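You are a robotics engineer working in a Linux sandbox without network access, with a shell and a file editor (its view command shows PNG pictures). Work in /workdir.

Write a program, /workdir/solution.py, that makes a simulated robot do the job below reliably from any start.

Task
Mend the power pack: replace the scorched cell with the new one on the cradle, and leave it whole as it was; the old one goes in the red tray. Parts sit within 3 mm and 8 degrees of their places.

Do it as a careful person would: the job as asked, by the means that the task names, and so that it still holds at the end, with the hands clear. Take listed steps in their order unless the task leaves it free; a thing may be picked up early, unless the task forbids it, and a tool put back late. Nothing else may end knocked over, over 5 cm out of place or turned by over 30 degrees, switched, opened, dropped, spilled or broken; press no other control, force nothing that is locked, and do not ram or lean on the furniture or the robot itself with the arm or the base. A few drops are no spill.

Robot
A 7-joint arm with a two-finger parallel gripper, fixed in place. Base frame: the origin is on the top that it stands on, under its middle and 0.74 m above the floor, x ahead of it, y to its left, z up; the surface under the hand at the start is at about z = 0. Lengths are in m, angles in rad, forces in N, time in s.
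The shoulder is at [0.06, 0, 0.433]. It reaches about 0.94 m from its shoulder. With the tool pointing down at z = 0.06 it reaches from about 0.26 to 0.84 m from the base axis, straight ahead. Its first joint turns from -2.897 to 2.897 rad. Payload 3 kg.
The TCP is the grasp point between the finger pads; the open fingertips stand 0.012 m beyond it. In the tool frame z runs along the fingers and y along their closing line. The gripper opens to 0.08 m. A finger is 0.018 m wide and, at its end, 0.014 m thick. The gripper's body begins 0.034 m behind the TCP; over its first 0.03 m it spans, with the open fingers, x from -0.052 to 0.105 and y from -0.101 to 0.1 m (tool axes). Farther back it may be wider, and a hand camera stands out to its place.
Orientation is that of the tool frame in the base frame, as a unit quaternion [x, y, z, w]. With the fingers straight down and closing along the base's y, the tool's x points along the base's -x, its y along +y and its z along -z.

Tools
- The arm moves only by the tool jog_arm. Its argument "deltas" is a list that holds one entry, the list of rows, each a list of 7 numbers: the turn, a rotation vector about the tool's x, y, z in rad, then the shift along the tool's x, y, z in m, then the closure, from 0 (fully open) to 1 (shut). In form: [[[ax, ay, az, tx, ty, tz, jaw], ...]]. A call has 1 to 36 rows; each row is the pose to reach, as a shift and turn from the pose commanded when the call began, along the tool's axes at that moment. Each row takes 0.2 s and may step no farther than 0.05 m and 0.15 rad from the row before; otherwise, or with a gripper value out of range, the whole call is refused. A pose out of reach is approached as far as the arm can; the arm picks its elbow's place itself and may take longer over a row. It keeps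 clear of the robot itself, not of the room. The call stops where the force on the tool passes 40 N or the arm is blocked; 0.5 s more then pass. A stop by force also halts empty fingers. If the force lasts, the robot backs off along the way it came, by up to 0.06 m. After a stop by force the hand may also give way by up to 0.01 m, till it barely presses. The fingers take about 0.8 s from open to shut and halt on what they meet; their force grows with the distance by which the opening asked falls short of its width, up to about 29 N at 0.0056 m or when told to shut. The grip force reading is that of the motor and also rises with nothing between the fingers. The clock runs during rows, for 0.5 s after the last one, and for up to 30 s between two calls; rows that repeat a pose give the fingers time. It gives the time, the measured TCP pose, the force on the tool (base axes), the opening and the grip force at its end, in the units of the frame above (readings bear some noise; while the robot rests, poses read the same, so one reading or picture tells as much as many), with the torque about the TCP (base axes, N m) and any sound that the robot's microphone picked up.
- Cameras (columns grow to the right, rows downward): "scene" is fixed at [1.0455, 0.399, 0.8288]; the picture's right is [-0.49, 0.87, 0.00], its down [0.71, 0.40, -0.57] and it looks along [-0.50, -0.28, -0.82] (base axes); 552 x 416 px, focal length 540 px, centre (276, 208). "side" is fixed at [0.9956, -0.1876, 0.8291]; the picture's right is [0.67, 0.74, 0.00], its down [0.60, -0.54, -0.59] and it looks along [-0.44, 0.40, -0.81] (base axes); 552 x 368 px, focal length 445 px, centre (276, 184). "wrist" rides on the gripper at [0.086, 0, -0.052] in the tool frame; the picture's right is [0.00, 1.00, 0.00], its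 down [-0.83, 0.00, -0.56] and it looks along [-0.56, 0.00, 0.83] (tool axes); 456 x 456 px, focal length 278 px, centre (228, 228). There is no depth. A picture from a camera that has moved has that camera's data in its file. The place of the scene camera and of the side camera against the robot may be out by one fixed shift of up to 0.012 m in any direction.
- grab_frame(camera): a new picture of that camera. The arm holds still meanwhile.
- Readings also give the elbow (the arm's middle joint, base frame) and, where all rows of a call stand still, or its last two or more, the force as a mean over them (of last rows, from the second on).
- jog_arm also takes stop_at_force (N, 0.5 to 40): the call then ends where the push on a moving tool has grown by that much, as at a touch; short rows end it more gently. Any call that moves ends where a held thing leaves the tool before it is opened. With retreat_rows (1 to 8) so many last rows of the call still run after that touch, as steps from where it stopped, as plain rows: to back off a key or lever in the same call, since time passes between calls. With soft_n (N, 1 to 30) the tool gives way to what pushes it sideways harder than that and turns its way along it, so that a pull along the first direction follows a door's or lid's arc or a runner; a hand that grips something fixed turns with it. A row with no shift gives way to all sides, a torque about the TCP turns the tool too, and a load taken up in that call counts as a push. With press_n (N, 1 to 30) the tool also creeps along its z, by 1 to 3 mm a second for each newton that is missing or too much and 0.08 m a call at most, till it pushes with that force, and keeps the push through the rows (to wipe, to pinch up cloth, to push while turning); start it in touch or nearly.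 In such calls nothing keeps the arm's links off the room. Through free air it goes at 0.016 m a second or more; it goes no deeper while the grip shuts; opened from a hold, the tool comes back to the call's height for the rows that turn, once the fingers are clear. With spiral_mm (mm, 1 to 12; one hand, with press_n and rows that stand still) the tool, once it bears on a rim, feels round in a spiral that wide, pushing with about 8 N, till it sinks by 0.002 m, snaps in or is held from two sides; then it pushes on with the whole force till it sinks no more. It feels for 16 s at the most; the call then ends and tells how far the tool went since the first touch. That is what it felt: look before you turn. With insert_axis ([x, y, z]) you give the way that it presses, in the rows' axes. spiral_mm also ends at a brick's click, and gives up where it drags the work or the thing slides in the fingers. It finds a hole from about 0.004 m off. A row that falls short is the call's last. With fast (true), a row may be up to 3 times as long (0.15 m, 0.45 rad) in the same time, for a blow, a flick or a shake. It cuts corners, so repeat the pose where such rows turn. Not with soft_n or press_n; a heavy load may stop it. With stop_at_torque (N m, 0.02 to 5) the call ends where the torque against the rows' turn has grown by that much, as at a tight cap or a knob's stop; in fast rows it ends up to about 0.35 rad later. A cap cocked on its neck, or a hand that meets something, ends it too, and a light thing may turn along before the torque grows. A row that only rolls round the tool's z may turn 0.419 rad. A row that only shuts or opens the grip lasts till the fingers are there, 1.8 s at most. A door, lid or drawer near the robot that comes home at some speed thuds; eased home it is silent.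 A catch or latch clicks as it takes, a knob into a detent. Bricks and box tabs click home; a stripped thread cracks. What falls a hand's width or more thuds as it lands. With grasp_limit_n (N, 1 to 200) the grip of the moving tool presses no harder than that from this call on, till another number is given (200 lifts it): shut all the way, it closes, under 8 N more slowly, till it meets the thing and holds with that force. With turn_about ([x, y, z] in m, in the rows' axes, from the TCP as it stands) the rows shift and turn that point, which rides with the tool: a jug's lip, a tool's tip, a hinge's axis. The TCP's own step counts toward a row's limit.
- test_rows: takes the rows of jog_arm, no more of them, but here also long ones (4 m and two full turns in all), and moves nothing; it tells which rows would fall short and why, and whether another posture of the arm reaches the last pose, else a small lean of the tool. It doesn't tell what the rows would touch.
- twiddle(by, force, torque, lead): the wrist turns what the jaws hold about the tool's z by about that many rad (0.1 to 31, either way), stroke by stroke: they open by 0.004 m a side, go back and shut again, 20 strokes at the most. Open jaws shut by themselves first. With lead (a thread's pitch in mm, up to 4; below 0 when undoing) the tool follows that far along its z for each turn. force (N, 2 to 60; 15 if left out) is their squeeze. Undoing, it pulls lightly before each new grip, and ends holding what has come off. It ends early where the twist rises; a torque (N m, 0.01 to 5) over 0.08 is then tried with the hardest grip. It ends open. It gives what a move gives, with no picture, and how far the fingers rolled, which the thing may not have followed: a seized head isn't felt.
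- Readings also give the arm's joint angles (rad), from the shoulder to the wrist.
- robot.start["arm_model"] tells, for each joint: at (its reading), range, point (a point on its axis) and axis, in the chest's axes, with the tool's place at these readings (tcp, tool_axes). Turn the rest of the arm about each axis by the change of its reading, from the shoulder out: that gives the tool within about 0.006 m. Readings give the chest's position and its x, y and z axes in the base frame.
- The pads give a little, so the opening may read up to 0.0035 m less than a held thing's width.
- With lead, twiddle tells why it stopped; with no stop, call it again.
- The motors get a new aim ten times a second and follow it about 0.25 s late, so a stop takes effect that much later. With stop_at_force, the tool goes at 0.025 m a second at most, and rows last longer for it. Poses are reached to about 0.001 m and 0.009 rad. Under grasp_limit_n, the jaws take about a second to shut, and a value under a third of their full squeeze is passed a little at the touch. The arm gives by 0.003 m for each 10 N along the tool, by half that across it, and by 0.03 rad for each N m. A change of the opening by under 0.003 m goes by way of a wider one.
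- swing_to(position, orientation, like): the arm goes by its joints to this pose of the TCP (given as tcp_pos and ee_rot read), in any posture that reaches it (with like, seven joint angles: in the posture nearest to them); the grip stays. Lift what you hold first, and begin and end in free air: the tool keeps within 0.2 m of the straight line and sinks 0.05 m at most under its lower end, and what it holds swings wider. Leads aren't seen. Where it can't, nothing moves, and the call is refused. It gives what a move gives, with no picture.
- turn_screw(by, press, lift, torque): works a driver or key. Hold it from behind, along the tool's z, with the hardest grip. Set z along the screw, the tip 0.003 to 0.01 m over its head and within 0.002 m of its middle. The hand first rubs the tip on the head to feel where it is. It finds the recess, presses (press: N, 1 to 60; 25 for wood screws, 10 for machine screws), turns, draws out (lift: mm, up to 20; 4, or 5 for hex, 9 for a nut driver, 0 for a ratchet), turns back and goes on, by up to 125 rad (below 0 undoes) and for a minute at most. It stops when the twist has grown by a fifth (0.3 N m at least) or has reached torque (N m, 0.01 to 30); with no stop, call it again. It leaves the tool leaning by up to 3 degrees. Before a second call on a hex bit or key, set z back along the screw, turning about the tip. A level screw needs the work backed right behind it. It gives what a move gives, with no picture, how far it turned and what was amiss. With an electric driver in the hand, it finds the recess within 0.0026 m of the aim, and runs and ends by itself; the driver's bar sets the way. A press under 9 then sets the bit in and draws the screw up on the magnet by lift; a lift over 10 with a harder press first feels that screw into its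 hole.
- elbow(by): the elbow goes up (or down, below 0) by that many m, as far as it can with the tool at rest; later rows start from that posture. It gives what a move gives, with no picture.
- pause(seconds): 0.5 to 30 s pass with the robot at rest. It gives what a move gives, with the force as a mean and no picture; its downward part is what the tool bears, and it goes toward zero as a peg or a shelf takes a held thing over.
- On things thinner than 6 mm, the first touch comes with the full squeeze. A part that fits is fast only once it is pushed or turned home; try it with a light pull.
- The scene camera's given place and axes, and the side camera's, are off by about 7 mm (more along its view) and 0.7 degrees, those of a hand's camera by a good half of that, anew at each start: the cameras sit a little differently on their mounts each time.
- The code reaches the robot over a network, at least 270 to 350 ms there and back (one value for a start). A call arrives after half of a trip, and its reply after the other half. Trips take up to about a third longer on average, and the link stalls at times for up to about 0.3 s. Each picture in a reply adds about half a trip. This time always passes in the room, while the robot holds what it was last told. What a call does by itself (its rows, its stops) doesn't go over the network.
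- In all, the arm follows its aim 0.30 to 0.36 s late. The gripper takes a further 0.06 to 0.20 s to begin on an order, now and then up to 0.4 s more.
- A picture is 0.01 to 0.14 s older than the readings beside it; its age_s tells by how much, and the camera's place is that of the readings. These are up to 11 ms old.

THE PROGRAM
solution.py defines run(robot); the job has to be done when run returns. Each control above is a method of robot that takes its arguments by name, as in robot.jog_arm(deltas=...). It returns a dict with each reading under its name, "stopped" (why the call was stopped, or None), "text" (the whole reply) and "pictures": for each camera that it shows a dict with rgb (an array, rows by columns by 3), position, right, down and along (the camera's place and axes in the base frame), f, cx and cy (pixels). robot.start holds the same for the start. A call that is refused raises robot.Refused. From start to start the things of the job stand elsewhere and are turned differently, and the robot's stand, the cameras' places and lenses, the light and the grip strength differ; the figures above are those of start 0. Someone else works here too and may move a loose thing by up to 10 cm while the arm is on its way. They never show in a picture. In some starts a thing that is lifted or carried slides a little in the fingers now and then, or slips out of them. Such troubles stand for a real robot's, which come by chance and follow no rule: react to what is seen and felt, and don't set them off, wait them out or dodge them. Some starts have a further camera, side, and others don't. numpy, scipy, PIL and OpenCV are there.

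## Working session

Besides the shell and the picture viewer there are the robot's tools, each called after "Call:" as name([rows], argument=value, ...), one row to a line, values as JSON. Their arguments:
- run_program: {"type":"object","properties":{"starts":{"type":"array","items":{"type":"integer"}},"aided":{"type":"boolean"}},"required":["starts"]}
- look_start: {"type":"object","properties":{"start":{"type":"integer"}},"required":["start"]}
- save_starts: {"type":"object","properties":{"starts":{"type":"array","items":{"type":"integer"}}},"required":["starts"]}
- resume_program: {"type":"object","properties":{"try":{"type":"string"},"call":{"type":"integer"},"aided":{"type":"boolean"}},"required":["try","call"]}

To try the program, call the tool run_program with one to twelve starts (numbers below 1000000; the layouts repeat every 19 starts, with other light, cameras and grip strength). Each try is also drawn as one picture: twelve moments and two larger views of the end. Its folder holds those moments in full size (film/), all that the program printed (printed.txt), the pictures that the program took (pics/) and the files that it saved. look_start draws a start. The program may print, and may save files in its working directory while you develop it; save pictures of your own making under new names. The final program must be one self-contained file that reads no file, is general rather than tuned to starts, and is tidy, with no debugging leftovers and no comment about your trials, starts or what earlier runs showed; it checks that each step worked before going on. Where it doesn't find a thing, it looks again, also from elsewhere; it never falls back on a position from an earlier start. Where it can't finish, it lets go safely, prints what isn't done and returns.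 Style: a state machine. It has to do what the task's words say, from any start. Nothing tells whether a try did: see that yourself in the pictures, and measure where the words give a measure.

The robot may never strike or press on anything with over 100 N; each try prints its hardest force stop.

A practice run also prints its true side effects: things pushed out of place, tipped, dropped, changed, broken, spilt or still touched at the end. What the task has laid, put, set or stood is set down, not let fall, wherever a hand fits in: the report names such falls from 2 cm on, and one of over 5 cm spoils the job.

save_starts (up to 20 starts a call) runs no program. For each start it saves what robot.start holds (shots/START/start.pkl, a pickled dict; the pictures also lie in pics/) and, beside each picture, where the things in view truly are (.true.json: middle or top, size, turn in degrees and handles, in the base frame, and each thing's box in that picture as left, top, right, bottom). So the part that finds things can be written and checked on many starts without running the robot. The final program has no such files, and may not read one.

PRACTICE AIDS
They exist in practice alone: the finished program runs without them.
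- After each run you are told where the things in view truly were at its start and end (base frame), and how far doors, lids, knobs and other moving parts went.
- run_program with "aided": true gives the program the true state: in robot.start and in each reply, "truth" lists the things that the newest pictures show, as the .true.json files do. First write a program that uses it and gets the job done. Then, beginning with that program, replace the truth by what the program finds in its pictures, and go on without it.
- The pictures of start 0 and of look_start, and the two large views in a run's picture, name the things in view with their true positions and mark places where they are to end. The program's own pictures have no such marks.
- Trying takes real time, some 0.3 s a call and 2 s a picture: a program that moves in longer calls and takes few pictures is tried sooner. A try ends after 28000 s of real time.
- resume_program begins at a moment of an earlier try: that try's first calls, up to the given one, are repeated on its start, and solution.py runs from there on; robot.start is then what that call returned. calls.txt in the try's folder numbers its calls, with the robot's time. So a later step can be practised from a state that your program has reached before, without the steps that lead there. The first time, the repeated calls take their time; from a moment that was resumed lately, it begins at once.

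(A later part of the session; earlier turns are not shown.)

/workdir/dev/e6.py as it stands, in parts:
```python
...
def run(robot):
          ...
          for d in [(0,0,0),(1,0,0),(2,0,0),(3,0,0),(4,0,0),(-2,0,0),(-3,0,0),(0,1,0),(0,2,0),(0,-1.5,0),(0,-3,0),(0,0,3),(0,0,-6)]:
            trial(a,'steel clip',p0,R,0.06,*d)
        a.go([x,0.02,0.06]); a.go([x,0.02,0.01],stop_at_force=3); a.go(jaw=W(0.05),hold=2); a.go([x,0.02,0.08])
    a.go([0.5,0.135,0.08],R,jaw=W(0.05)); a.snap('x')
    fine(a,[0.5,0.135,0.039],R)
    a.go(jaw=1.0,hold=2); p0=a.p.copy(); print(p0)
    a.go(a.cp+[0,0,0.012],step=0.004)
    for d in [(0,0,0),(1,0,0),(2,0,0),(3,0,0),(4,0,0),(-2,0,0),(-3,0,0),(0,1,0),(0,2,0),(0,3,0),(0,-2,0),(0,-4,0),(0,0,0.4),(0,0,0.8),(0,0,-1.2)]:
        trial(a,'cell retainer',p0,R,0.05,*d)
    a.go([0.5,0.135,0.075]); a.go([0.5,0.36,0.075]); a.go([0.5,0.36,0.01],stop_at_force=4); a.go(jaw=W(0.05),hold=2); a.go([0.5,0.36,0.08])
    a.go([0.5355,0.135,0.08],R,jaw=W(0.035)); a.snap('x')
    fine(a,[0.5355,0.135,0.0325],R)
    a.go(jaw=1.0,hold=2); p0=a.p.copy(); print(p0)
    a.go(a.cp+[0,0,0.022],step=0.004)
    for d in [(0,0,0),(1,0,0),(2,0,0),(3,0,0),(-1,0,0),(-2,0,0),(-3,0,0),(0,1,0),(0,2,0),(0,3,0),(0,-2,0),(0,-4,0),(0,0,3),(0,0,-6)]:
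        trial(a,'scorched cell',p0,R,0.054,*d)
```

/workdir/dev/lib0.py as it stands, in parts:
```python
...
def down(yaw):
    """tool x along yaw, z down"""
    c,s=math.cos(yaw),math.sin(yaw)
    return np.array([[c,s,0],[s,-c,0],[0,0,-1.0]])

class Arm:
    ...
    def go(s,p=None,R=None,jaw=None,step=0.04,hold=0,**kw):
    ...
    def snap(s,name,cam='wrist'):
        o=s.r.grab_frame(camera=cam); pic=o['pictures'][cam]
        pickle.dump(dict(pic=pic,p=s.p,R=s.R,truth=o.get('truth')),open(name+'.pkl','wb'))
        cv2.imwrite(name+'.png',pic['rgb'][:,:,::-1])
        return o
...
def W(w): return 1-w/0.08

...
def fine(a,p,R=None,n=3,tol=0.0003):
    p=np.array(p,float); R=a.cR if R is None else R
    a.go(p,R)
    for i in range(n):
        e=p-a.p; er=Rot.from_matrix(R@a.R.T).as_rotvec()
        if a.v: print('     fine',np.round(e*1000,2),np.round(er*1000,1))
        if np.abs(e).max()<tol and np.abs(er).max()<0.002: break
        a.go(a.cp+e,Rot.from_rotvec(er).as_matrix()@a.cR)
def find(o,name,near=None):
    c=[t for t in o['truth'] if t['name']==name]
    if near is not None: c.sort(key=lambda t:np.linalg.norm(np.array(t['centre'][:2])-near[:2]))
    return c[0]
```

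```bash
cd /workdir; D=runs/008_start10; cut -c1-400 $D/printed.txt | grep -v scorched | sed 's/battery //; s/steel //; s/cell ret/ret/'
```

```text
[0.4998 0.135  0.038 ]
cover (0, 0, 0) hover [-0.1 -0.3] end [0.  0.  0.1] F [-0.3, 0.7, 0.7] M [0.75, 0.07, -0.01] snap 0.0395 stop [([0.5, 0.135, 0.032], -180.0, 0)]
stopped in row 2: the force on the tool changed by as much as was asked; the commanded pose now lies on the row's line, as far along as the tool got
cover (1, 0, 0) hover [ 1.5 -0.7] end [0.  0.  0.1] F [-2.6, 1.1, 0.4] M [0.18, 0.09, -0.06] snap 0.0395 stop [([0.5, 0.135, 0.032], -180.0, 0)]
cover (2, 0, 0) hover [1.9 0.3] end [0.7 0.  1.4] F [-0.8, 0.1, 0.6] M [-0.01, 0.09, -0.01] None 0.0395 stop [([0.501, 0.135, 0.033], -180.0, 0)]
cover (3, 0, 0) hover [2.8 0.3] end [2.7 1.2 4.5] F [-2.1, -0.2, -0.4] M [0.02, -0.22, 0.02] None 0.0396 stop [([0.503, 0.136, 0.036], 180.0, 0)]
cover (4, 0, 0) hover [2.7 0.2] end [ 2.9 -0.3  5.5] F [-1.7, 0.6, -0.9] M [0.02, -0.05, 0.01] None 0.0395 stop [([0.503, 0.135, 0.037], -180.0, 0)]
cover (-2, 0, 0) hover [-2.2  0. ] end [-0.8 -0.1  1.7] F [2.9, 0.1, -0.4] M [0.0, -0.14, -0.03] None 0.0395 stop [([0.499, 0.135, 0.034], 180.0, 0)]
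cover (-3, 0, 0) hover [-2.2  0.2] end [-2.4  0.1  1.9] F [0.9, -0.6, 0.2] M [0.02, -0.1, -0.01] None 0.0395 stop [([0.497, 0.135, 0.034], 180.0, 1)]
cover (0, 1, 0) hover [0.2 1.1] end [ 0.2  0.  -0.1] F [3.3, -9.0, -1.9] M [-0.25, -0.02, -0.17] snap 0.0395 stop [([0.5, 0.135, 0.032], 180.0, 0)]
cover (0, 2, 0) hover [0.4 2.3] end [0.7 2.3 3.5] F [-0.5, 0.3, 0.2] M [0.05, 0.21, 0.03] None 0.0395 stop [([0.501, 0.137, 0.035], 180.0, 0)]
cover (0, 3, 0) hover [-0.1  2.7] end [0.3 2.5 3.5] F [0.1, -0.8, 1.2] M [0.07, -0.08, -0.07] None 0.0398 stop [([0.5, 0.137, 0.035], 180.0, 0)]
cover (0, -2, 0) hover [-0.5 -1.4] end [ 0.2  0.1 -0.1] F [4.1, -3.4, -2.2] M [0.16, 0.06, -0.26] snap 0.0395 stop [([0.5, 0.135, 0.032], -180.0, 0)]
cover (0, -4, 0) hover [-0.2 -3.6] end [ 1.6 -3.8  3.3] F [-0.5, 1.2, -0.5] M [0.0, -0.05, -0.01] None 0.0398 stop [([0.502, 0.131, 0.035], 180.0, 0)]
cover (0, 0, 0.4) hover [-0.2  0.1] end [ 0.1 -0.1  0. ] F [2.4, -6.9, -2.1] M [0.35, 0.11, -0.22] snap 0.0395 stop [([0.5, 0.135, 0.032], -180.0, 0)]
cover (0, 0, 0.8) hover [0.5 0.2] end [0.6 0.4 2.6] F [-0.3, 0.2, 0.5] M [-0.03, 0.04, 0.01] None 0.0397 stop [([0.501, 0.135, 0.034], -180.0, 0)]
cover (0, 0, -1.2) hover [-0.2  0.4] end [0.2 0.4 3.4] F [-0.7, -1.0, 1.2] M [-0.08, -0.29, -0.05] None 0.0398 stop [([0.5, 0.135, 0.035], 178.0, 0)]
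[0.3941 0.135  0.0343]
clip (0, 0, 0) hover [-0.3  0.2] end [-0.3 -0.1 -0.1] F [-0.2, -0.3, 1.1] M [-0.02, 0.05, -0.01] snap 0.0283 stop [([0.393, 0.135, 0.027], 180.0, 0)]
clip (1, 0, 0) hover [1.1 0.3] end [ 2.3 -0.3  2.7] F [-0.1, -0.8, 0.7] M [0.0, -0.03, 0.02] None 0.0283 stop [([0.396, 0.135, 0.029], -180.0, 0)]
clip (2, 0, 0) hover [1.8 1.2] end [ 1.9  1.1 20.3] F [-0.3, -0.1, 0.0] M [0.02, 0.01, 0.01] None 0.0283 stop [([0.395, 0.136, 0.047], 180.0, 0)]
clip (3, 0, 0) hover [2.7 0.6] end [2.5 0.5 2.5] F [-0.1, 0.7, 1.0] M [-0.01, -0.01, 0.01] None 0.0283 stop [([0.396, 0.136, 0.029], -180.0, 0)]
clip (4, 0, 0) hover [4.5 0.6] end [4.  0.1 2.6] F [-0.3, 0.0, 1.6] M [0.0, 0.05, 0.04] None 0.0283 stop [([0.398, 0.135, 0.029], -180.0, 0)]
clip (-2, 0, 0) hover [-2.8  0.1] end [-1.5  0.3  2.3] F [0.9, -0.5, -1.3] M [-0.01, -0.05, 0.0] None 0.0283 stop [([0.392, 0.135, 0.029], 180.0, 0)]
clip (-3, 0, 0) hover [-2.7 -0.4] end [-2.8 -0.4  2.5] F [-0.2, -0.2, 0.3] M [0.01, 0.02, -0.03] None 0.0283 stop [([0.391, 0.134, 0.029], -180.0, 1)]
clip (0, 1, 0) hover [0.3 1.3] end [ 0.  -0.1 -0.4] F [-0.3, -1.8, 0.4] M [0.07, -0.06, -0.04] snap 0.0283 stop [([0.394, 0.135, 0.027], 180.0, 0)]
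clip (0, 2, 0) hover [-0.4  2.1] end [-0.6  0.9  1.3] F [0.0, -0.6, 0.3] M [-0.03, -0.04, -0.02] None 0.0283 stop [([0.393, 0.136, 0.028], -180.0, 0)]
clip (0, -1.5, 0) hover [-0.1 -2.1] end [-0.1 -2.  20.3] F [-0.4, 0.2, -0.2] M [0.03, -0.02, 0.05] None 0.0283 stop [([0.394, 0.133, 0.047], -180.0, 0)]
clip (0, -3, 0) hover [ 0.7 -2.9] end [ 0.1 -3.1 20.2] F [1.2, -0.2, 1.6] M [0.01, -0.02, -0.01] None 0.0283 stop [([0.394, 0.132, 0.047], -180.0, 1)]
clip (0, 0, 3) hover [ 0.5 -0.9] end [-0.1 -0.3 19.9] F [0.6, 0.6, -0.2] M [-0.02, -0.01, -0.02] None 0.0283 stop [([0.393, 0.135, 0.047], -177.0, 1)]
clip (0, 0, -6) hover [0.1 0. ] end [ 0.   0.1 20.1] F [0.3, -0.4, 0.7] M [0.01, 0.01, -0.01] None 0.0283 stop [([0.393, 0.135, 0.047], 174.0, 1)]
[0.6063 0.1349 0.0341]
[0.5    0.1348 0.0392]
retainer (0, 0, 0) hover [-0.9 -0.5] end [-0.5 -0.4  0. ] F [1.3, 0.4, 0.0] M [-0.01, -0.03, -0.04] None 0.0237 stop [([0.5, 0.134, 0.033], -180.0, 0)]
retainer (1, 0, 0) hover [ 1.7 -0.6] end [ 0.5 -0.3  1.4] F [-0.3, 0.0, -0.1] M [-0.01, 0.01, 0.03] None 0.0237 stop [([0.501, 0.134, 0.034], 180.0, 1)]
retainer (2, 0, 0) hover [1.6 0.2] end [2.9 0.6 3.7] F [-0.6, -1.1, 0.7] M [0.01, -0.22, 0.01] None 0.0237 stop [([0.503, 0.136, 0.037], -180.0, 2)]
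retainer (3, 0, 0) hover [3.7 0.2] end [3.7 0.2 3.4] F [0.3, -0.8, 1.6] M [-0.02, 0.07, 0.02] None 0.0237 stop [([0.504, 0.135, 0.036], -180.0, 2)]
retainer (4, 0, 0) hover [4.  0.4] end [4.3 0.3 3.3] F [-0.4, 0.2, 0.9] M [0.01, -0.15, -0.02] None 0.0237 stop [([0.504, 0.135, 0.036], -180.0, 2)]
retainer (-2, 0, 0) hover [-0.7  0. ] end [-0.5 -0.3 -0.2] F [0.4, -0.1, 0.9] M [-0.03, 0.18, 0.05] None 0.0237 stop [([0.5, 0.135, 0.033], 180.0, 0)]
retainer (-3, 0, 0) hover [-3.1  0.8] end [-0.7  0.5  1.5] F [3.6, -0.3, -0.8] M [-0.03, 0.09, -0.09] None 0.0237 stop [([0.499, 0.135, 0.035], -180.0, 1)]
retainer (0, 1, 0) hover [-0.3  1.6] end [ 0.2  0.4 -0.1] F [0.3, 0.0, 1.4] M [0.01, 0.16, -0.01] None 0.0237 stop [([0.5, 0.135, 0.033], 180.0, 0)]
retainer (0, 2, 0) hover [-0.4  2.4] end [-0.3  1.1 -0.5] F [0.3, -1.0, 0.2] M [0.0, -0.1, -0.01] None 0.0237 stop [([0.5, 0.136, 0.033], -180.0, 0)]
retainer (0, 3, 0) hover [-0.5  3.1] end [ 0.2  1.1 -0.5] F [-0.3, -0.1, 0.2] M [-0.01, 0.03, -0.02] None 0.0237 stop [([0.5, 0.136, 0.033], -180.0, 0)]
retainer (0, -2, 0) hover [ 0.4 -1.4] end [ 0.5 -0.7 -0.5] F [0.4, 0.7, 0.7] M [-0.02, -0.21, -0.01] None 0.0237 stop [([0.5, 0.134, 0.033], -180.0, 0)]
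retainer (0, -4, 0) hover [ 1.1 -3.8] end [ 1.8 -3.4  7.2] F [0.1, 0.3, 0.0] M [0.0, 0.0, -0.03] None 0.0237 stop [([0.502, 0.131, 0.04], 180.0, 0)]
retainer (0, 0, 0.4) hover [-0.6  0.1] end [-0.1  0.4 -0.6] F [0.5, -1.2, -0.9] M [0.04, 0.02, -0.04] None 0.0237 stop [([0.5, 0.135, 0.033], -180.0, 0)]
retainer (0, 0, 0.8) hover [-0.4 -0.6] end [-0.4 -0.5 -0.5] F [-2.3, 0.4, 4.1] M [0.04, -0.15, -0.17] None 0.0237  [([0.5, 0.134, 0.033], -180.0, 0)]
retainer (0, 0, -1.2) hover [0.4 0.3] end [0.7 0.4 7. ] F [0.2, -0.7, 0.7] M [0.0, -0.08, 0.01] None 0.0237 stop [([0.501, 0.135, 0.04], 179.0, 0)]
[0.5359 0.1342 0.0322]
```

```bash
cd /workdir/dev && cat > e7.py <<'EOF'
def run(robot):
    a=Arm(robot); a.v=False
    R=down(math.pi+0.6)
    def e(): return '%5.1f %5.1f %5.1f |%3.0f %3.0f %3.0f'%(*((a.p-a.cp)*1000),*(Rot.from_matrix(a.R@a.cR.T).as_rotvec()*1000))
    for rep,kw in enumerate([{},{},dict(stop_at_force=8)]):
        a.go([0.45,0.25,0.14],R)
        a.go([0.45,0.25,0.12],R); print('rep',rep,e())
        for i in range(7):
            a.go(a.cp+[0,0,-0.003],**kw); print('   ',e())
    for rep in range(3):
        a.go([0.45,0.25,0.14],R); a.go([0.45,0.25,0.10],R,step=0.004); print('slow',e())
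    for rep in range(3):
        a.go([0.45,0.25,0.14],R); a.go([0.45,0.25,0.10],R,hold=3); print('hold',e())
    for i in range(8):
        a.go(a.cp+[0.0003,0,0]); print('  x ',e())
    for i in range(8):
        a.go(a.cp+[0,0.0003,0]); print('  y ',e())
    for i in range(4):
        a.go(); print('  0 ',e())
    o=robot.test_rows(deltas=[[[0,0,0,0.1,0,0,0]]]); print(o['text'],o.keys())
    o=robot.test_rows(deltas=[[[0,0,0,0.33,0,0.05,0]]]); print(o)
EOF
cat lib0.py e7.py > ../solution.py
```

```text
(no output)
```

Call:
run_program(starts=[4,6], aided=true)

```text
start 4: the program ran to its end; ended at 80 s after 61 calls; force stops 0; side effects: none; picture: runs/009_start4/film.png
truly, at the start (base frame, m): cell middle [0.42, 0.375, 0.009], turned -8.0 degrees; battery cover middle [0.47, 0.166, 0.032], turned -135.0 degrees; scrap top [0.679, 0.375, 0.004], turned -135.0 degrees; red tray middle [0.679, 0.375, 0.011], turned -135.0 degrees; leaflet middle [0.679, -0.049, 0.133], turned -128.0 degrees
truly, at the end (base frame, m): cell middle [0.42, 0.375, 0.009], turned -8.0 degrees; battery cover middle [0.47, 0.166, 0.032], turned -135.0 degrees; scrap top [0.679, 0.375, 0.004], turned -135.0 degrees; red tray middle [0.679, 0.375, 0.011], turned -135.0 degrees; cradle middle [0.262, -0.021, 0.008], turned -135.0 degrees; leaflet middle [0.679, -0.049, 0.133], turned -128.0 degrees
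 1  -1
     -0.9  -0.3  -0.4 | -4  -1  -1
rep 2  -0.3   0.3  -1.0 | -4   1  -1
      0.2   0.4   0.1 | -4  -1  -1
      1.0   0.3  -0.3 | -4   1  -1
      1.0   0.0  -0.2 | -4   1  -1
      0.0   0.2  -0.1 | -4   1  -1
      0.1   0.2   1.0 | -4   1  -1
      1.2   0.0   0.6 | -4   1  -1
      1.0   0.0   1.2 | -4   1  -1
slow   0.3  -0.8   0.6 | -4   1   1
slow  -0.1   0.1  -0.4 | -4   1  -1
slow   0.6   0.1   0.1 | -4   1   1
hold  -0.5   1.0   0.1 | -4  -1  -1
hold   0.5  -0.4   0.4 | -4   1  -1
hold   0.8  -0.8  -0.4 | -4  -1  -1
  x    0.5  -0.8  -0.4 | -4   1  -1
  x    0.1  -0.8  -0.4 | -4   1  -1
  x    1.0  -0.2   0.6 | -4   1  -1
  x    0.5  -0.2   0.4 | -4   1  -1
  x    0.2  -0.2   0.4 | -4   1  -1
  x    0.8  -0.4   0.2 | -4   1  -1
  x    0.5  -0.4   0.3 | -4   1  -1
  x    0.2  -0.4   0.3 | -4   1  -1
  y    0.2  -0.7   0.3 | -4   1  -1
  y    0.4   0.1   0.4 | -4   1  -1
  y    0.4  -0.2   0.4 | -4   1  -1
  y    0.4  -0.5   0.4 | -4   1  -1
  y    0.4  -0.8   0.4 | -4   1  -1
  y    0.4  -1.1   0.4 | -4   1  -1
  y    0.3  -0.4   0.4 | -4   1  -1
  y    0.4  -0.7   0.4 | -4   1  -1
  0    0.4  -0.7   0.4 | -4   1  -1
  0    0.4  -0.7   0.4 | -4   1  -1
  0    0.4  -0.7   0.4 | -4   1  -1
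  0    0.4  -0.7   0.4 | -4   1  -1
every row is in reach dict_keys(['stopped', 'text', 'every row is in reach', 'truth', 'pictures'])
{'stopped': None, 'text': "would fall short: row 1 (row 1: the arm would meet the robot's body; short by 0.072 m and 0.0 rad; no clear posture reaches the last pose from here)", 'would fall short': "row 1 (row 1: the arm would meet the robot's body; short by 0.072 m and 0.0 rad; no clear posture reaches the last pose from here)", 'truth': [{'name': 'cell', 'centre': [0.42, 0.375, 0.009], 'size': [0.065, 0.018, 0.018], 'yaw': -8.0, 'tilt': 0, 'foot_top_z': [0.0, 0.018]}, {'name': 'battery cover', 'centre': [0.47, 0.166, 0.032], 'size': [0.302, 0.04, 0.034], 'yaw': -135.0, 'tilt': 0, 'foot_top_z': [0.015, 0.049]}, {'name': 'scrap', 'top': [0.679, 0.375, 0.004], 'size': [0.134, 0.114], 'yaw': -135.0}, {'name': 'red tray', 'centre': [0.679, 0.375, 0.011], 'size': [0.14, 0.12, 0.022], 'yaw': -135.0, 'tilt': 0, 'foot_top_z': [0.0, 0.022]}, {'name': 'cradle', 'centre': [0.262, -0.021, 0.008], 'size': [0.096, 0.064, 0.015], 'yaw': -135.0, 'tilt': 0, 'foot_top_z': [0.0, 0.015]}, {'name': 'leaflet', 'centre': [0.679, -0.049, 0.133], 'size': [0.42, 0.193, 0.265], 'yaw': -128.0, 'tilt': 0, 'foot_top_z': [0.0, 0.265]}], 'pictures': {}}

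start 6: the program ran to its end; ended at 84 s after 61 calls; force stops 0; side effects: none; picture: runs/009_start6/film.png
truly, at the start (base frame, m): cell middle [0.256, 0.27, 0.009], turned -60.0 degrees; battery cover middle [0.506, 0.201, 0.032], turned -135.0 degrees; scrap top [0.714, 0.41, 0.004], turned -135.0 degrees
truly, at the end (base frame, m): cell middle [0.256, 0.27, 0.009], turned -60.0 degrees; battery cover middle [0.506, 0.201, 0.032], turned -135.0 degrees; scrap top [0.714, 0.41, 0.004], turned -135.0 degrees; cradle middle [0.297, 0.014, 0.008], turned -135.0 degrees; red tray middle [0.714, 0.41, 0.011], turned -135.0 degrees; leaflet middle [0.683, -0.006, 0.133], turned -115.0 degrees
7  -1.0  -0.1 |  3  -1  -1
rep 2  -1.5  -0.9   0.4 | -1   2  -1
     -0.9  -0.3  -0.2 |  0   0  -1
     -1.0  -0.5  -0.5 | -1   2  -1
     -0.4  -1.2  -0.4 | -1   2  -1
     -0.2   0.3   0.0 | -1   2  -1
      0.1   0.0  -1.4 | -1   2  -1
      0.5   0.6  -0.5 | -1   2  -1
      0.1   0.2  -0.3 | -1   2  -1
slow  -0.2  -0.3   0.2 | -1   2  -1
slow  -0.1  -0.1   0.1 |  0   0  -1
slow   0.3  -0.4  -0.5 |  0   0  -1
hold   0.0   0.1   0.5 | -1   2  -1
hold  -0.6   0.4   0.2 | -1   2  -1
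hold   2.4  -0.7   1.0 | -1   2  -1
  x    1.3   0.0   1.0 | -1   2  -1
  x    1.0   0.0   1.0 | -1   2  -1
  x    1.5  -0.8   1.0 | -1   2  -1
  x    1.2  -0.8   0.1 | -1   2  -1
  x    0.8  -0.8   0.3 | -1   2  -1
  x    0.5  -0.8   0.3 | -1   2  -1
  x    0.2  -0.8   0.3 | -1   2  -1
  x   -0.1  -0.8   0.3 | -1   2  -1
  y    0.1  -1.0  -0.7 |  0   0  -1
  y    0.5  -0.8   0.0 | -1   2  -1
  y    0.6  -1.0   0.1 | -1   2  -1
  y    0.6  -1.3   0.1 | -1   2  -1
  y    0.6  -1.6   0.1 | -1   2  -1
  y    0.6  -1.9   0.1 | -1   2  -1
  y    0.6  -2.2   0.1 | -1   2  -1
  y    0.6  -2.5   0.1 | -1   2  -1
  0    0.6  -2.5   0.1 | -1   2  -1
  0    0.6  -2.5   0.1 | -1   2  -1
  0    0.6  -2.5   0.1 | -1   2  -1
  0    0.6  -2.5   0.1 | -1   2  -1
every row is in reach dict_keys(['stopped', 'text', 'every row is in reach', 'truth', 'pictures'])
{'stopped': None, 'text': 'would fall short: row 1 (row 1: joint 4, 6 at its end (1 is at the shoulder); short by 0.08 m and 0.0 rad; no clear posture reaches the last pose from here)', 'would fall short': 'row 1 (row 1: joint 4, 6 at its end (1 is at the shoulder); short by 0.08 m and 0.0 rad; no clear posture reaches the last pose from here)', 'truth': [{'name': 'cell', 'centre': [0.256, 0.27, 0.009], 'size': [0.065, 0.018, 0.018], 'yaw': -60.0, 'tilt': 0, 'foot_top_z': [0.0, 0.018]}, {'name': 'battery cover', 'centre': [0.506, 0.201, 0.032], 'size': [0.302, 0.04, 0.034], 'yaw': -135.0, 'tilt': 0, 'foot_top_z': [0.015, 0.049]}, {'name': 'scrap', 'top': [0.714, 0.41, 0.004], 'size': [0.134, 0.114], 'yaw': -135.0}, {'name': 'cradle', 'centre': [0.297, 0.014, 0.008], 'size': [0.096, 0.064, 0.015], 'yaw': -135.0, 'tilt': 0, 'foot_top_z': [0.0, 0.015]}, {'name': 'red tray', 'centre': [0.714, 0.41, 0.011], 'size': [0.14, 0.12, 0.022], 'yaw':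 -135.0, 'tilt': 0, 'foot_top_z': [0.0, 0.022]}, {'name': 'leaflet', 'centre': [0.683, -0.006, 0.133], 'size': [0.42, 0.193, 0.265], 'yaw': -115.0, 'tilt': 0, 'foot_top_z': [0.0, 0.265]}], 'pictures': {}}
```

```bash
cd /workdir; ls runs; paste <(cut -c1-60 runs/009*/printed.txt) <(cut -c1-60 runs/010*/printed.txt) | head -52; tail -n +51 runs/009*/printed.txt | cut -c1-700
```

```text
002_start1
003_start0
004_start0
005_start0
006_start0
007_start0
008_start10
009_start4
009_start6
rep 0  -0.6   0.0   0.1 | -4   1   1	
     -0.4   0.1   0.4 | -4  -1  -1	
      0.2  -0.9   0.2 | -4  -1  -1	
      0.0  -0.7  -0.1 | -4   1  -1	
      0.1  -0.9   0.2 | -4   1  -1	
      0.4  -0.1   0.1 | -4   1  -1	
      0.3   0.0   0.9 | -4   1  -1	
      0.4   0.2   1.0 | -4  -1  -1	
rep 1   0.0   0.0   1.6 | -4   1  -1	
      0.1  -0.1   1.6 | -4  -1  -1	
      0.0  -0.8   1.4 | -4  -1  -1	
      0.1   0.0   1.2 | -4   1  -1	
     -0.1   0.0   0.9 | -4   1  -1	
      0.3   0.2   1.5 | -4   1  -1	
     -0.9   0.3   1.0 | -4   1  -1	
     -0.9  -0.3  -0.4 | -4  -1  -1	
rep 2  -0.3   0.3  -1.0 | -4   1  -1	
      0.2   0.4   0.1 | -4  -1  -1	
      1.0   0.3  -0.3 | -4   1  -1	
      1.0   0.0  -0.2 | -4   1  -1	
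      0.0   0.2  -0.1 | -4   1  -1	
      0.1   0.2   1.0 | -4   1  -1	
      1.2   0.0   0.6 | -4   1  -1	
      1.0   0.0   1.2 | -4   1  -1	
slow   0.3  -0.8   0.6 | -4   1   1	
slow  -0.1   0.1  -0.4 | -4   1  -1	
slow   0.6   0.1   0.1 | -4   1   1	
hold  -0.5   1.0   0.1 | -4  -1  -1	
hold   0.5  -0.4   0.4 | -4   1  -1	
hold   0.8  -0.8  -0.4 | -4  -1  -1	
  x    0.5  -0.8  -0.4 | -4   1  -1	
  x    0.1  -0.8  -0.4 | -4   1  -1	
  x    1.0  -0.2   0.6 | -4   1  -1	
  x    0.5  -0.2   0.4 | -4   1  -1	
  x    0.2  -0.2   0.4 | -4   1  -1	
  x    0.8  -0.4   0.2 | -4   1  -1	
  x    0.5  -0.4   0.3 | -4   1  -1	
  x    0.2  -0.4   0.3 | -4   1  -1	
  y    0.2  -0.7   0.3 | -4   1  -1	
  y    0.4   0.1   0.4 | -4   1  -1	
  y    0.4  -0.2   0.4 | -4   1  -1	
  y    0.4  -0.5   0.4 | -4   1  -1	
  y    0.4  -0.8   0.4 | -4   1  -1	
  y    0.4  -1.1   0.4 | -4   1  -1	
  y    0.3  -0.4   0.4 | -4   1  -1	
  y    0.4  -0.7   0.4 | -4   1  -1	
  0    0.4  -0.7   0.4 | -4   1  -1	
  0    0.4  -0.7   0.4 | -4   1  -1	
  0    0.4  -0.7   0.4 | -4   1  -1	
  0    0.4  -0.7   0.4 | -4   1  -1	
every row is in reach dict_keys(['stopped', 'text', 'every r	
{'stopped': None, 'text': "would fall short: row 1 (row 1: t	
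==> runs/009_start4/printed.txt <==
every row is in reach dict_keys(['stopped', 'text', 'every row is in reach', 'truth', 'pictures'])
{'stopped': None, 'text': "would fall short: row 1 (row 1: the arm would meet the robot's body; short by 0.072 m and 0.0 rad; no clear posture reaches the last pose from here)", 'would fall short': "row 1 (row 1: the arm would meet the robot's body; short by 0.072 m and 0.0 rad; no clear posture reaches the last pose from here)", 'truth': [{'name': 'cell', 'centre': [0.42, 0.375, 0.009], 'size': [0.065, 0.018, 0.018], 'yaw': -8.0, 'tilt': 0, 'foot_top_z': [0.0, 0.018]}, {'name': 'battery cover', 'centre': [0.47, 0.166, 0.032], 'size': [0.302, 0.04, 0.034], 'yaw': -135.0, 'tilt': 0, 'foot_top_z': [0.015, 0.049]}, {'name': 'scrap', 'top': [0.679, 0.375, 0.004], 'size': [0.134, 0.114], 'yaw': -

==> runs/009_start6/printed.txt <==
every row is in reach dict_keys(['stopped', 'text', 'every row is in reach', 'truth', 'pictures'])
{'stopped': None, 'text': 'would fall short: row 1 (row 1: joint 4, 6 at its end (1 is at the shoulder); short by 0.08 m and 0.0 rad; no clear posture reaches the last pose from here)', 'would fall short': 'row 1 (row 1: joint 4, 6 at its end (1 is at the shoulder); short by 0.08 m and 0.0 rad; no clear posture reaches the last pose from here)', 'truth': [{'name': 'cell', 'centre': [0.256, 0.27, 0.009], 'size': [0.065, 0.018, 0.018], 'yaw': -60.0, 'tilt': 0, 'foot_top_z': [0.0, 0.018]}, {'name': 'battery cover', 'centre': [0.506, 0.201, 0.032], 'size': [0.302, 0.04, 0.034], 'yaw': -135.0, 'tilt': 0, 'foot_top_z': [0.015, 0.049]}, {'name': 'scrap', 'top': [0.714, 0.41, 0.004], 'size': [0.134,cut: 'runs/010*/printed.txt': No such file or directory
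```

```bash
cd /workdir/dev && cat > maps.py <<'EOF'
import pickle,json,cv2,numpy as np,math,glob
def truth(s):
    T={}
    for f in glob.glob(f'../shots/{s}/pics/*.true.json'):
        for t in json.load(open(f))['things']: T[t['name']]=t
    return T
if __name__=='__main__':
  ims=[]
  for s in range(19):
    d=pickle.load(open(f'../shots/{s}/start.pkl','rb')); T=truth(s)
    c=np.array(T['battery cover']['centre'][:2]); a=math.radians(T['battery cover']['yaw']); ex=np.array([math.cos(a),math.sin(a)]); ey=np.array([-ex[1],ex[0]])
    loc=lambda p:np.round([(np.array(p[:2])-c)@ex,(np.array(p[:2])-c)@ey],3)
    print(s,'base',loc([0.06,0]),'cell',loc(T['cell']['centre']),(T['cell']['yaw']-T['battery cover']['yaw'])%360,'r',round(np.hypot(T['cell']['centre'][0]-0.06,T['cell']['centre'][1]),3),'leaf',(loc(T['leaflet']['centre']),(T['leaflet']['yaw']-T['battery cover']['yaw']+180)%360-180) if 'leaflet' in T else None,'cradle',loc(T['cradle']['centre']) if 'cradle' in T else None)
    u,v=np.meshgrid(np.arange(-0.45,0.55,0.0028),np.arange(0.4,-0.5,-0.0028))
    P=np.dstack([c[0]+u*ex[0]+v*ey[0],c[1]+u*ex[1]+v*ey[1],0*u])
    p=d['pictures']['side' if s in(7,11) else 'scene']; q=P-p['position']; z=q@p['along']
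    im=cv2.remap(p['rgb'][:,:,::-1],(q@p['right']/z*p['f']+p['cx']).astype('f4'),(q@p['down']/z*p['f']+p['cy']).astype('f4'),1)
    im=(255*(im/255.)**0.7).astype('u1')
    cv2.putText(im,str(s),(5,25),0,0.9,(0,255,255),2); ims.append(im)
  ims.append(ims[0]*0)
  cv2.imwrite('../pics/a.png',np.vstack([np.hstack(ims[i*5:i*5+5]) for i in range(4)]))
EOF
python3 maps.py
```

```text
0 base [0.44  0.135] cell [0.182 0.195] 288.0 r 0.265 leaf None cradle [ 0.28  -0.015]
1 base [0.44  0.135] cell [0.206 0.171] 294.0 r 0.237 leaf (array([-0.095,  0.303]), 13.0) cradle None
2 base [ 0.358 -0.173] cell [ 0.206 -0.076] 208.0 r 0.179 leaf (array([-0.071,  0.284]), 10.0) cradle [ 0.281 -0.015]
3 base [ 0.457 -0.173] cell [ 0.135 -0.226] 275.0 r 0.327 leaf (array([0.001, 0.258]), 1.0) cradle [ 0.28  -0.016]
4 base [ 0.407 -0.173] cell [-0.112 -0.183] 127.0 r 0.52 leaf (array([0.004, 0.3  ]), 7.0) cradle None
5 base [ 0.358 -0.173] cell [0.305 0.076] 287.0 r 0.254 leaf (array([-0.005,  0.339]), -4.0) cradle [0.307 0.014]
6 base [ 0.457 -0.173] cell [ 0.128 -0.226] 75.0 r 0.334 leaf None cradle None
7 base [ 0.45  -0.055] cell [ 0.073 -0.157] 58.0 r 0.391 leaf (array([0.042, 0.238]), 10.0) cradle [ 0.28  -0.015]
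8 base [0.457 0.077] cell [ 0.17  -0.122] 96.0 r 0.35 leaf (array([-0.018,  0.32 ]), 11.0) cradle None
9 base [ 0.407 -0.173] cell [ 0.098 -0.152] 262.0 r 0.31 leaf (array([-0.016,  0.214]), -10.0) cradle [ 0.279 -0.015]
10 base [0.44  0.135] cell [0.012 0.071] 50.0 r 0.433 leaf (array([-0.028,  0.317]), -2.0) cradle [ 0.28  -0.015]
11 base [ 0.408 -0.122] cell [0.086 0.078] 67.0 r 0.38 leaf None cradle None
12 base [ 0.407 -0.173] cell [-0.117 -0.13 ] 69.0 r 0.526 leaf (array([0.038, 0.262]), -1.0) cradle [ 0.279 -0.015]
13 base [0.457 0.077] cell [ 0.051 -0.218] 123.0 r 0.502 leaf (array([0.035, 0.227]), -17.0) cradle [ 0.28  -0.016]
14 base [ 0.5   -0.105] cell [0.114 0.114] 187.0 r 0.444 leaf None cradle [ 0.28  -0.015]
15 base [ 0.407 -0.173] cell [ 0.185 -0.151] 106.0 r 0.224 leaf (array([0.088, 0.253]), -12.0) cradle [ 0.279 -0.015]
16 base [0.407 0.127] cell [-0.005 -0.159] 64.0 r 0.502 leaf (array([0.088, 0.22 ]), 13.0) cradle [ 0.279 -0.015]
17 base [ 0.407 -0.173] cell [0.173 0.077] 174.0 r 0.342 leaf None cradle [ 0.279 -0.015]
18 base [ 0.457 -0.073] cell [ 0.057 -0.09 ] 177.0 r 0.401 leaf (array([-0.103,  0.285]), -5.0) cradle [ 0.28  -0.016]
```

View /workdir/pics/a.png

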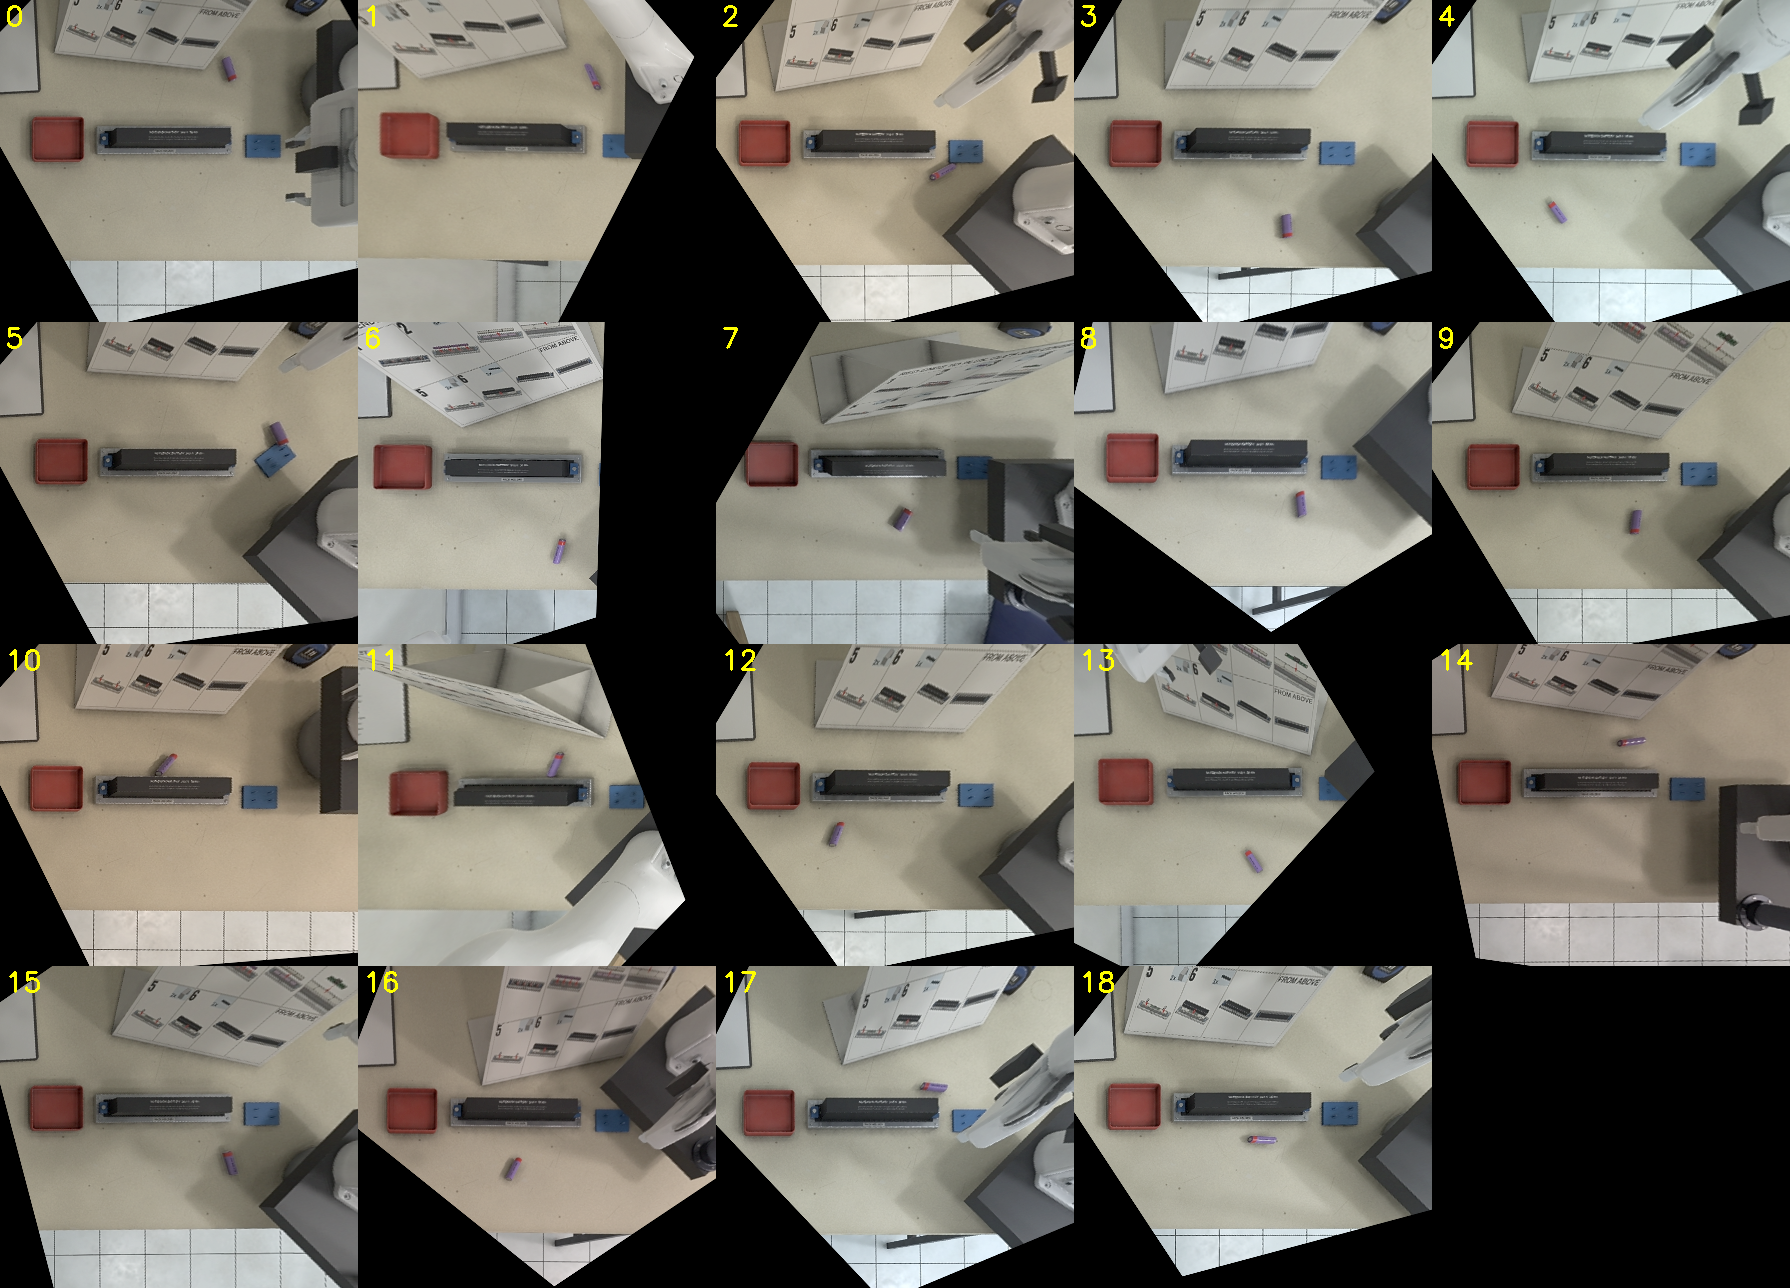

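Call:
save_starts(starts=[19,20,21,22,23,24,25,26,27,28,29,30,31,32,33,34,35,36,37])

```text
shots/19: start.pkl, pics/000_scene.true.json, pics/000_wrist.true.json, pics/000_side.true.json
shots/20: start.pkl, pics/000_scene.true.json, pics/000_wrist.true.json, pics/000_side.true.json
shots/21: start.pkl, pics/000_scene.true.json, pics/000_wrist.true.json, pics/000_side.true.json
shots/22: start.pkl, pics/000_scene.true.json, pics/000_wrist.true.json, pics/000_side.true.json
shots/23: start.pkl, pics/000_scene.true.json, pics/000_wrist.true.json, pics/000_side.true.json
shots/24: start.pkl, pics/000_scene.true.json, pics/000_wrist.true.json, pics/000_side.true.json
shots/25: start.pkl, pics/000_scene.true.json, pics/000_wrist.true.json, pics/000_side.true.json
shots/26: start.pkl, pics/000_scene.true.json, pics/000_wrist.true.json, pics/000_side.true.json
shots/27: start.pkl, pics/000_scene.true.json, pics/000_wrist.true.json, pics/000_side.true.json
shots/28: start.pkl, pics/000_scene.true.json, pics/000_wrist.true.json, pics/000_side.true.json
shots/29: start.pkl, pics/000_scene.true.json, pics/000_wrist.true.json, pics/000_side.true.json
shots/30: start.pkl, pics/000_scene.true.json, pics/000_wrist.true.json, pics/000_side.true.json
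shots/31: start.pkl, pics/000_scene.true.json, pics/000_wrist.true.json, pics/000_side.true.json
shots/32: start.pkl, pics/000_scene.true.json, pics/000_wrist.true.json, pics/000_side.true.json
shots/33: start.pkl, pics/000_scene.true.json, pics/000_wrist.true.json, pics/000_side.true.json
shots/34: start.pkl, pics/000_scene.true.json, pics/000_wrist.true.json, pics/000_side.true.json
shots/35: start.pkl, pics/000_scene.true.json, pics/000_wrist.true.json, pics/000_side.true.json
shots/36: start.pkl, pics/000_scene.true.json, pics/000_wrist.true.json, pics/000_side.true.json
shots/37: start.pkl, pics/000_scene.true.json, pics/000_wrist.true.json, pics/000_side.true.json
```

```bash
cd /workdir/dev && python3 - <<'EOF'
from maps import *
for s in range(19):
    a,b=truth(s),truth(s+19)
    d=pickle.load(open(f'../shots/{s+19}/start.pkl','rb'))
    print(s,a['cell']['centre'],a['cell']['yaw'],b['cell']['centre'],b['cell']['yaw'],b['battery cover']['centre']==a['battery cover']['centre'],d['pictures']['wrist']['f'],d['pictures']['scene']['f'],list(d['pictures']),b.get('leaflet',{}).get('centre'),a.get('leaflet',{}).get('centre'))
EOF
cat > e8.py <<'EOF'
class Lost(Exception): pass
def run(robot):
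    a=Arm(robot); a.v=False
    cov=find(robot.start,'battery cover'); c0=np.array(cov['centre']); c0[2]=0; yaw=math.radians(cov['yaw'])
    ex=np.array([math.cos(yaw),math.sin(yaw),0]); ey=np.array([-ex[1],ex[0],0]); R=down(yaw)
    P=lambda x,y,z:c0+x*ex+y*ey+[0,0,z]
    L=lambda p:np.round([(p-c0)@ex*1000,(p-c0)@ey*1000,p[2]*1000]).astype(int).tolist()
    cell=np.array(find(robot.start,'cell')['centre']); cl=np.array(L(cell))/1000
    held=[None]; seen={}
    def watch(o):
        for t in o.get('truth',[]):
            if 'centre' not in t: continue
            p=np.array(t['centre']); 
            if held[0] and t['name']==held[0][0] and (t['name'] not in('cell','steel clip') or np.linalg.norm(p-a.p)<0.03):
                rel=np.round(a.R.T@(p-a.p)*1000).astype(int); st=(rel,t['tilt'])
                if held[0][1] is None: held[0][1]=st
                elif np.abs(rel-held[0][1][0]).max()>=2 or abs(t['tilt']-held[0][1][1])>=2:
                    print('  SLIDE t',o.get('time'),t['name'],held[0][1],st,t['foot_top_z'],'since',round(a.o['time']-held[0][2],1),'w',a.o['width'],a.o['gripper_force'],L(a.p)); held[0][1]=st
    rows=a.rows
    def rows2(ps,**kw):
        o=rows(ps,**kw); watch(o)
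        if o.get('heard'): print('  heard',o['heard'],o['time'])
        if held[0] and (o['width']<held[0][3]-0.002 or 'left' in (o['stopped'] or '')):
            print('  LOST',held[0][0],'t',o['time'],'since',round(o['time']-held[0][2],1),'at',L(a.p),o['stopped'],o['width'],o['gripper_force']); raise Lost
        return o
    a.rows=rows2
    def look(name,near):
        o=a.snap('x'); c=[t for t in o['truth'] if t['name']==name]
        if not c: o=a.snap('x','scene')
        t=find(o,name,near)
        if np.linalg.norm(np.array(t['centre'])[:2]-near[:2])>0.004: print('  MOVED',name,L(near),L(np.array(t['centre'])),t['yaw'],t['tilt'],a.o['time'])
        return t
    def pick(name,near,z,w,seat=False,lift=0.03):
        a.go([a.cp[0],a.cp[1],0.085]); a.go([near[0],near[1],0.085],R,jaw=W(w))
        t=look(name,near); p=np.array(t['centre']); Rg=R if seat else down(math.radians(t['yaw']))
        if seat: p=near
        a.go([p[0],p[1],0.085],Rg)
        fine(a,[p[0],p[1],z],Rg,n=1,tol=0.0007)
        a.go(jaw=1.0,hold=2); held[0]=[name,None,a.o['time'],a.o['width']]; print('pick',name,a.o['time'],a.o['width'],a.o['gripper_force'])
        watch(a.o)
        if seat: a.go(a.cp+[0,0,0.006],step=0.003)
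        a.go(a.cp+[0,0,lift-(0.006 if seat else 0)],step=0.02)
    def park(p,z,w):
        a.go([p[0],p[1],a.cp[2]],R); a.go([p[0],p[1],z+0.008]); a.go([p[0],p[1],z-0.006],stop_at_force=3); held[0]=None; a.go(jaw=W(w),hold=1)
    def seat(name,p,zh,z,w):
        a.go([p[0],p[1],zh],R)
        for k in range(5):
            t=find(a.o,name,a.p); off=np.array(t['centre'])-a.p; off[2]=0
            fine(a,np.array([p[0],p[1],zh])-off*(np.linalg.norm(off)>0.001),R,n=2,tol=0.0005)
            a.go(a.cp+[0,0,z-0.003-zh],stop_at_force=8)
            t=find(a.o,name,a.p); print('  seat',name,L(np.array(t['centre'])),t['tilt'])
            if a.p[2]<z+0.0012: break
            a.go(a.cp+[0,0,zh-a.p[2]])
        held[0]=None; a.go(jaw=W(w),hold=1)
    def free(y,hx,x=0): return not(abs(cl[1]-y)<0.075 and abs(cl[0]-x)<hx+0.05)
    xs=-0.03
    ys=[y for y in(-0.09,-0.165,-0.24,-0.3) if free(y,0.15,xs)]
    if len(ys)<2: xs=-0.17; ys=[-0.09,-0.165]
    pc,pr=P(xs,ys[0],0),P(xs,ys[1],0); k1,k2=P(-0.06,0.09,0),P(-0.12,0.09,0)
    steps=[]
    try:
        pick('battery cover',P(0,0,0),0.038,0.07,True,0.037); park(pc,0.023,0.06)
        pick('steel clip',P(0.1065,0,0),0.034,0.05,True,0.027); park(k1,0.019,0.045)
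        pick('steel clip',P(-0.1065,0,0),0.034,0.05,True,0.027); park(k2,0.019,0.045)
        pick('cell retainer',P(0,0,0),0.039,0.05,True,0.02); park(pr,0.012,0.045)
        a.go([a.cp[0],a.cp[1],0.085]); a.go(P(0,0,0.15)); o=a.snap('cells'); t=find(o,'scorched cell'); print('cells',[(t['name'][0],L(np.array(t['centre'])),t['yaw']-cov['yaw']) for t in o['truth'] if t['name'].endswith('cell')])
        bay=P(round((np.array(t['centre'])-c0)@ex/0.0355)*0.0355,0,0); Rb=down(math.radians(t['yaw']))
        pick('scorched cell',bay,0.032,0.035,True,0.022); park(P(-0.28,0,0),0.021,0.035)
        pick('cell',cell,0.016,0.04,False,0.04); seat('cell',bay,0.053,0.031,0.035)
        pick('cell retainer',pr,0.013,0.05,False,0.045); seat('cell retainer',P(0,0,0),0.052,0.040,0.045)
        pick('steel clip',k1,0.019,0.05,False,0.042); seat('steel clip',P(0.1065,0,0),0.058,0.034,0.045)
        pick('steel clip',k2,0.019,0.05,False,0.042); seat('steel clip',P(-0.1065,0,0),0.058,0.034,0.045)
        pick('battery cover',pc,0.023,0.07,False,0.053); a.go(P(0,0,0.076)); seat('battery cover',P(0,0,0),0.046,0.038,0.06)
        a.go(P(0,0,0.15)); print('DONE')
    except Lost:
        n=held[0][0]; held[0]=None; a.go(a.cp+[0,0,0.15],jaw=0); o=a.snap('lost'); o2=a.snap('lost2','scene')
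        for t in o['truth']+[t for t in o2['truth'] if t not in o['truth']]:
            if t['name']==n or(n=='cell retainer' and 'board' in t['name']): print('   lies',t['name'],L(np.array(t['centre'])),t['yaw']-cov['yaw'],t['tilt'],t['foot_top_z'])
EOF
cat lib0.py e8.py > ../solution.py
```

```text
0 [0.318, -0.06, 0.009] 108.0 [0.318, -0.06, 0.009] 108.0 True 277.5 530.7 ['scene', 'wrist', 'side'] None None
1 [0.294, -0.036, 0.009] 114.0 [0.294, -0.036, 0.009] 114.0 True 277.5 545.9 ['scene', 'wrist', 'side'] None [0.595, -0.168, 0.133]
2 [0.235, 0.039, 0.009] 73.0 [0.235, 0.039, 0.009] 73.0 True 277.5 513.3 ['scene', 'wrist', 'side'] None [0.686, -0.019, 0.133]
3 [0.251, 0.265, 0.009] 140.0 [0.251, 0.265, 0.009] 140.0 True 277.5 526.3 ['scene', 'wrist', 'side'] None [0.688, 0.018, 0.133]
4 [0.42, 0.375, 0.009] -8.0 [0.42, 0.375, 0.009] -8.0 True 277.5 461.8 ['scene', 'wrist', 'side'] [0.679, -0.049, 0.133] [0.679, -0.049, 0.133]
5 [0.273, -0.139, 0.013] 152.0 [0.273, -0.139, 0.013] 152.0 True 277.5 486.1 ['scene', 'wrist', 'side'] [0.678, -0.105, 0.133] [0.678, -0.105, 0.133]
6 [0.256, 0.27, 0.009] -60.0 [0.256, 0.27, 0.009] -60.0 True 277.5 571.5 ['scene', 'wrist', 'side'] [0.683, -0.006, 0.133] None
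7 [-0.042, 0.377, 0.009] -32.0 [-0.042, 0.377, 0.009] -32.0 True 277.5 536.3 ['scene', 'wrist', 'side'] [0.353, 0.408, 0.133] [0.353, 0.408, 0.133]
8 [0.123, 0.344, 0.009] -39.0 [0.123, 0.344, 0.009] -39.0 True 277.5 495.9 ['scene', 'wrist', 'side'] None [0.568, 0.164, 0.133]
9 [0.293, 0.204, 0.009] 127.0 [0.293, 0.204, 0.009] 127.0 True 277.5 503.4 ['scene', 'wrist', 'side'] [0.633, 0.026, 0.133] [0.633, 0.026, 0.133]
10 [0.488, 0.064, 0.009] -130.0 [0.488, 0.064, 0.009] -130.0 True 277.5 481.0 ['scene', 'wrist', 'side'] None [0.528, -0.182, 0.133]
11 [0.43, 0.086, 0.009] -68.0 [0.43, 0.086, 0.009] -68.0 False 277.5 487.7 ['scene', 'wrist', 'side'] None None
12 [0.461, 0.341, 0.009] -66.0 [0.461, 0.341, 0.009] -66.0 True 277.5 543.5 ['scene', 'wrist', 'side'] [0.628, -0.046, 0.133] [0.628, -0.046, 0.133]
13 [0.139, 0.496, 0.009] -12.0 [0.139, 0.496, 0.009] -12.0 True 277.5 466.9 ['scene', 'wrist', 'side'] None [0.465, 0.193, 0.133]
14 [0.279, 0.386, 0.009] 97.0 [0.279, 0.386, 0.009] 97.0 True 277.5 479.2 ['scene', 'wrist', 'side'] None None
15 [0.233, 0.142, 0.009] -29.0 [0.233, 0.142, 0.009] -29.0 True 277.5 459.1 ['scene', 'wrist', 'side'] [0.587, -0.075, 0.133] [0.587, -0.075, 0.133]
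16 [0.149, 0.494, 0.009] -71.0 [0.149, 0.494, 0.009] -71.0 True 277.5 553.5 ['scene', 'wrist', 'side'] None [0.351, 0.16, 0.133]
17 [0.402, -0.011, 0.009] 39.0 [0.402, -0.011, 0.009] 39.0 True 277.5 571.5 ['scene', 'wrist', 'side'] None None
18 [0.331, 0.295, 0.009] 42.0 [0.331, 0.295, 0.009] 42.0 True 277.5 571.5 ['scene', 'wrist', 'side'] None [0.709, 0.143, 0.133]
```

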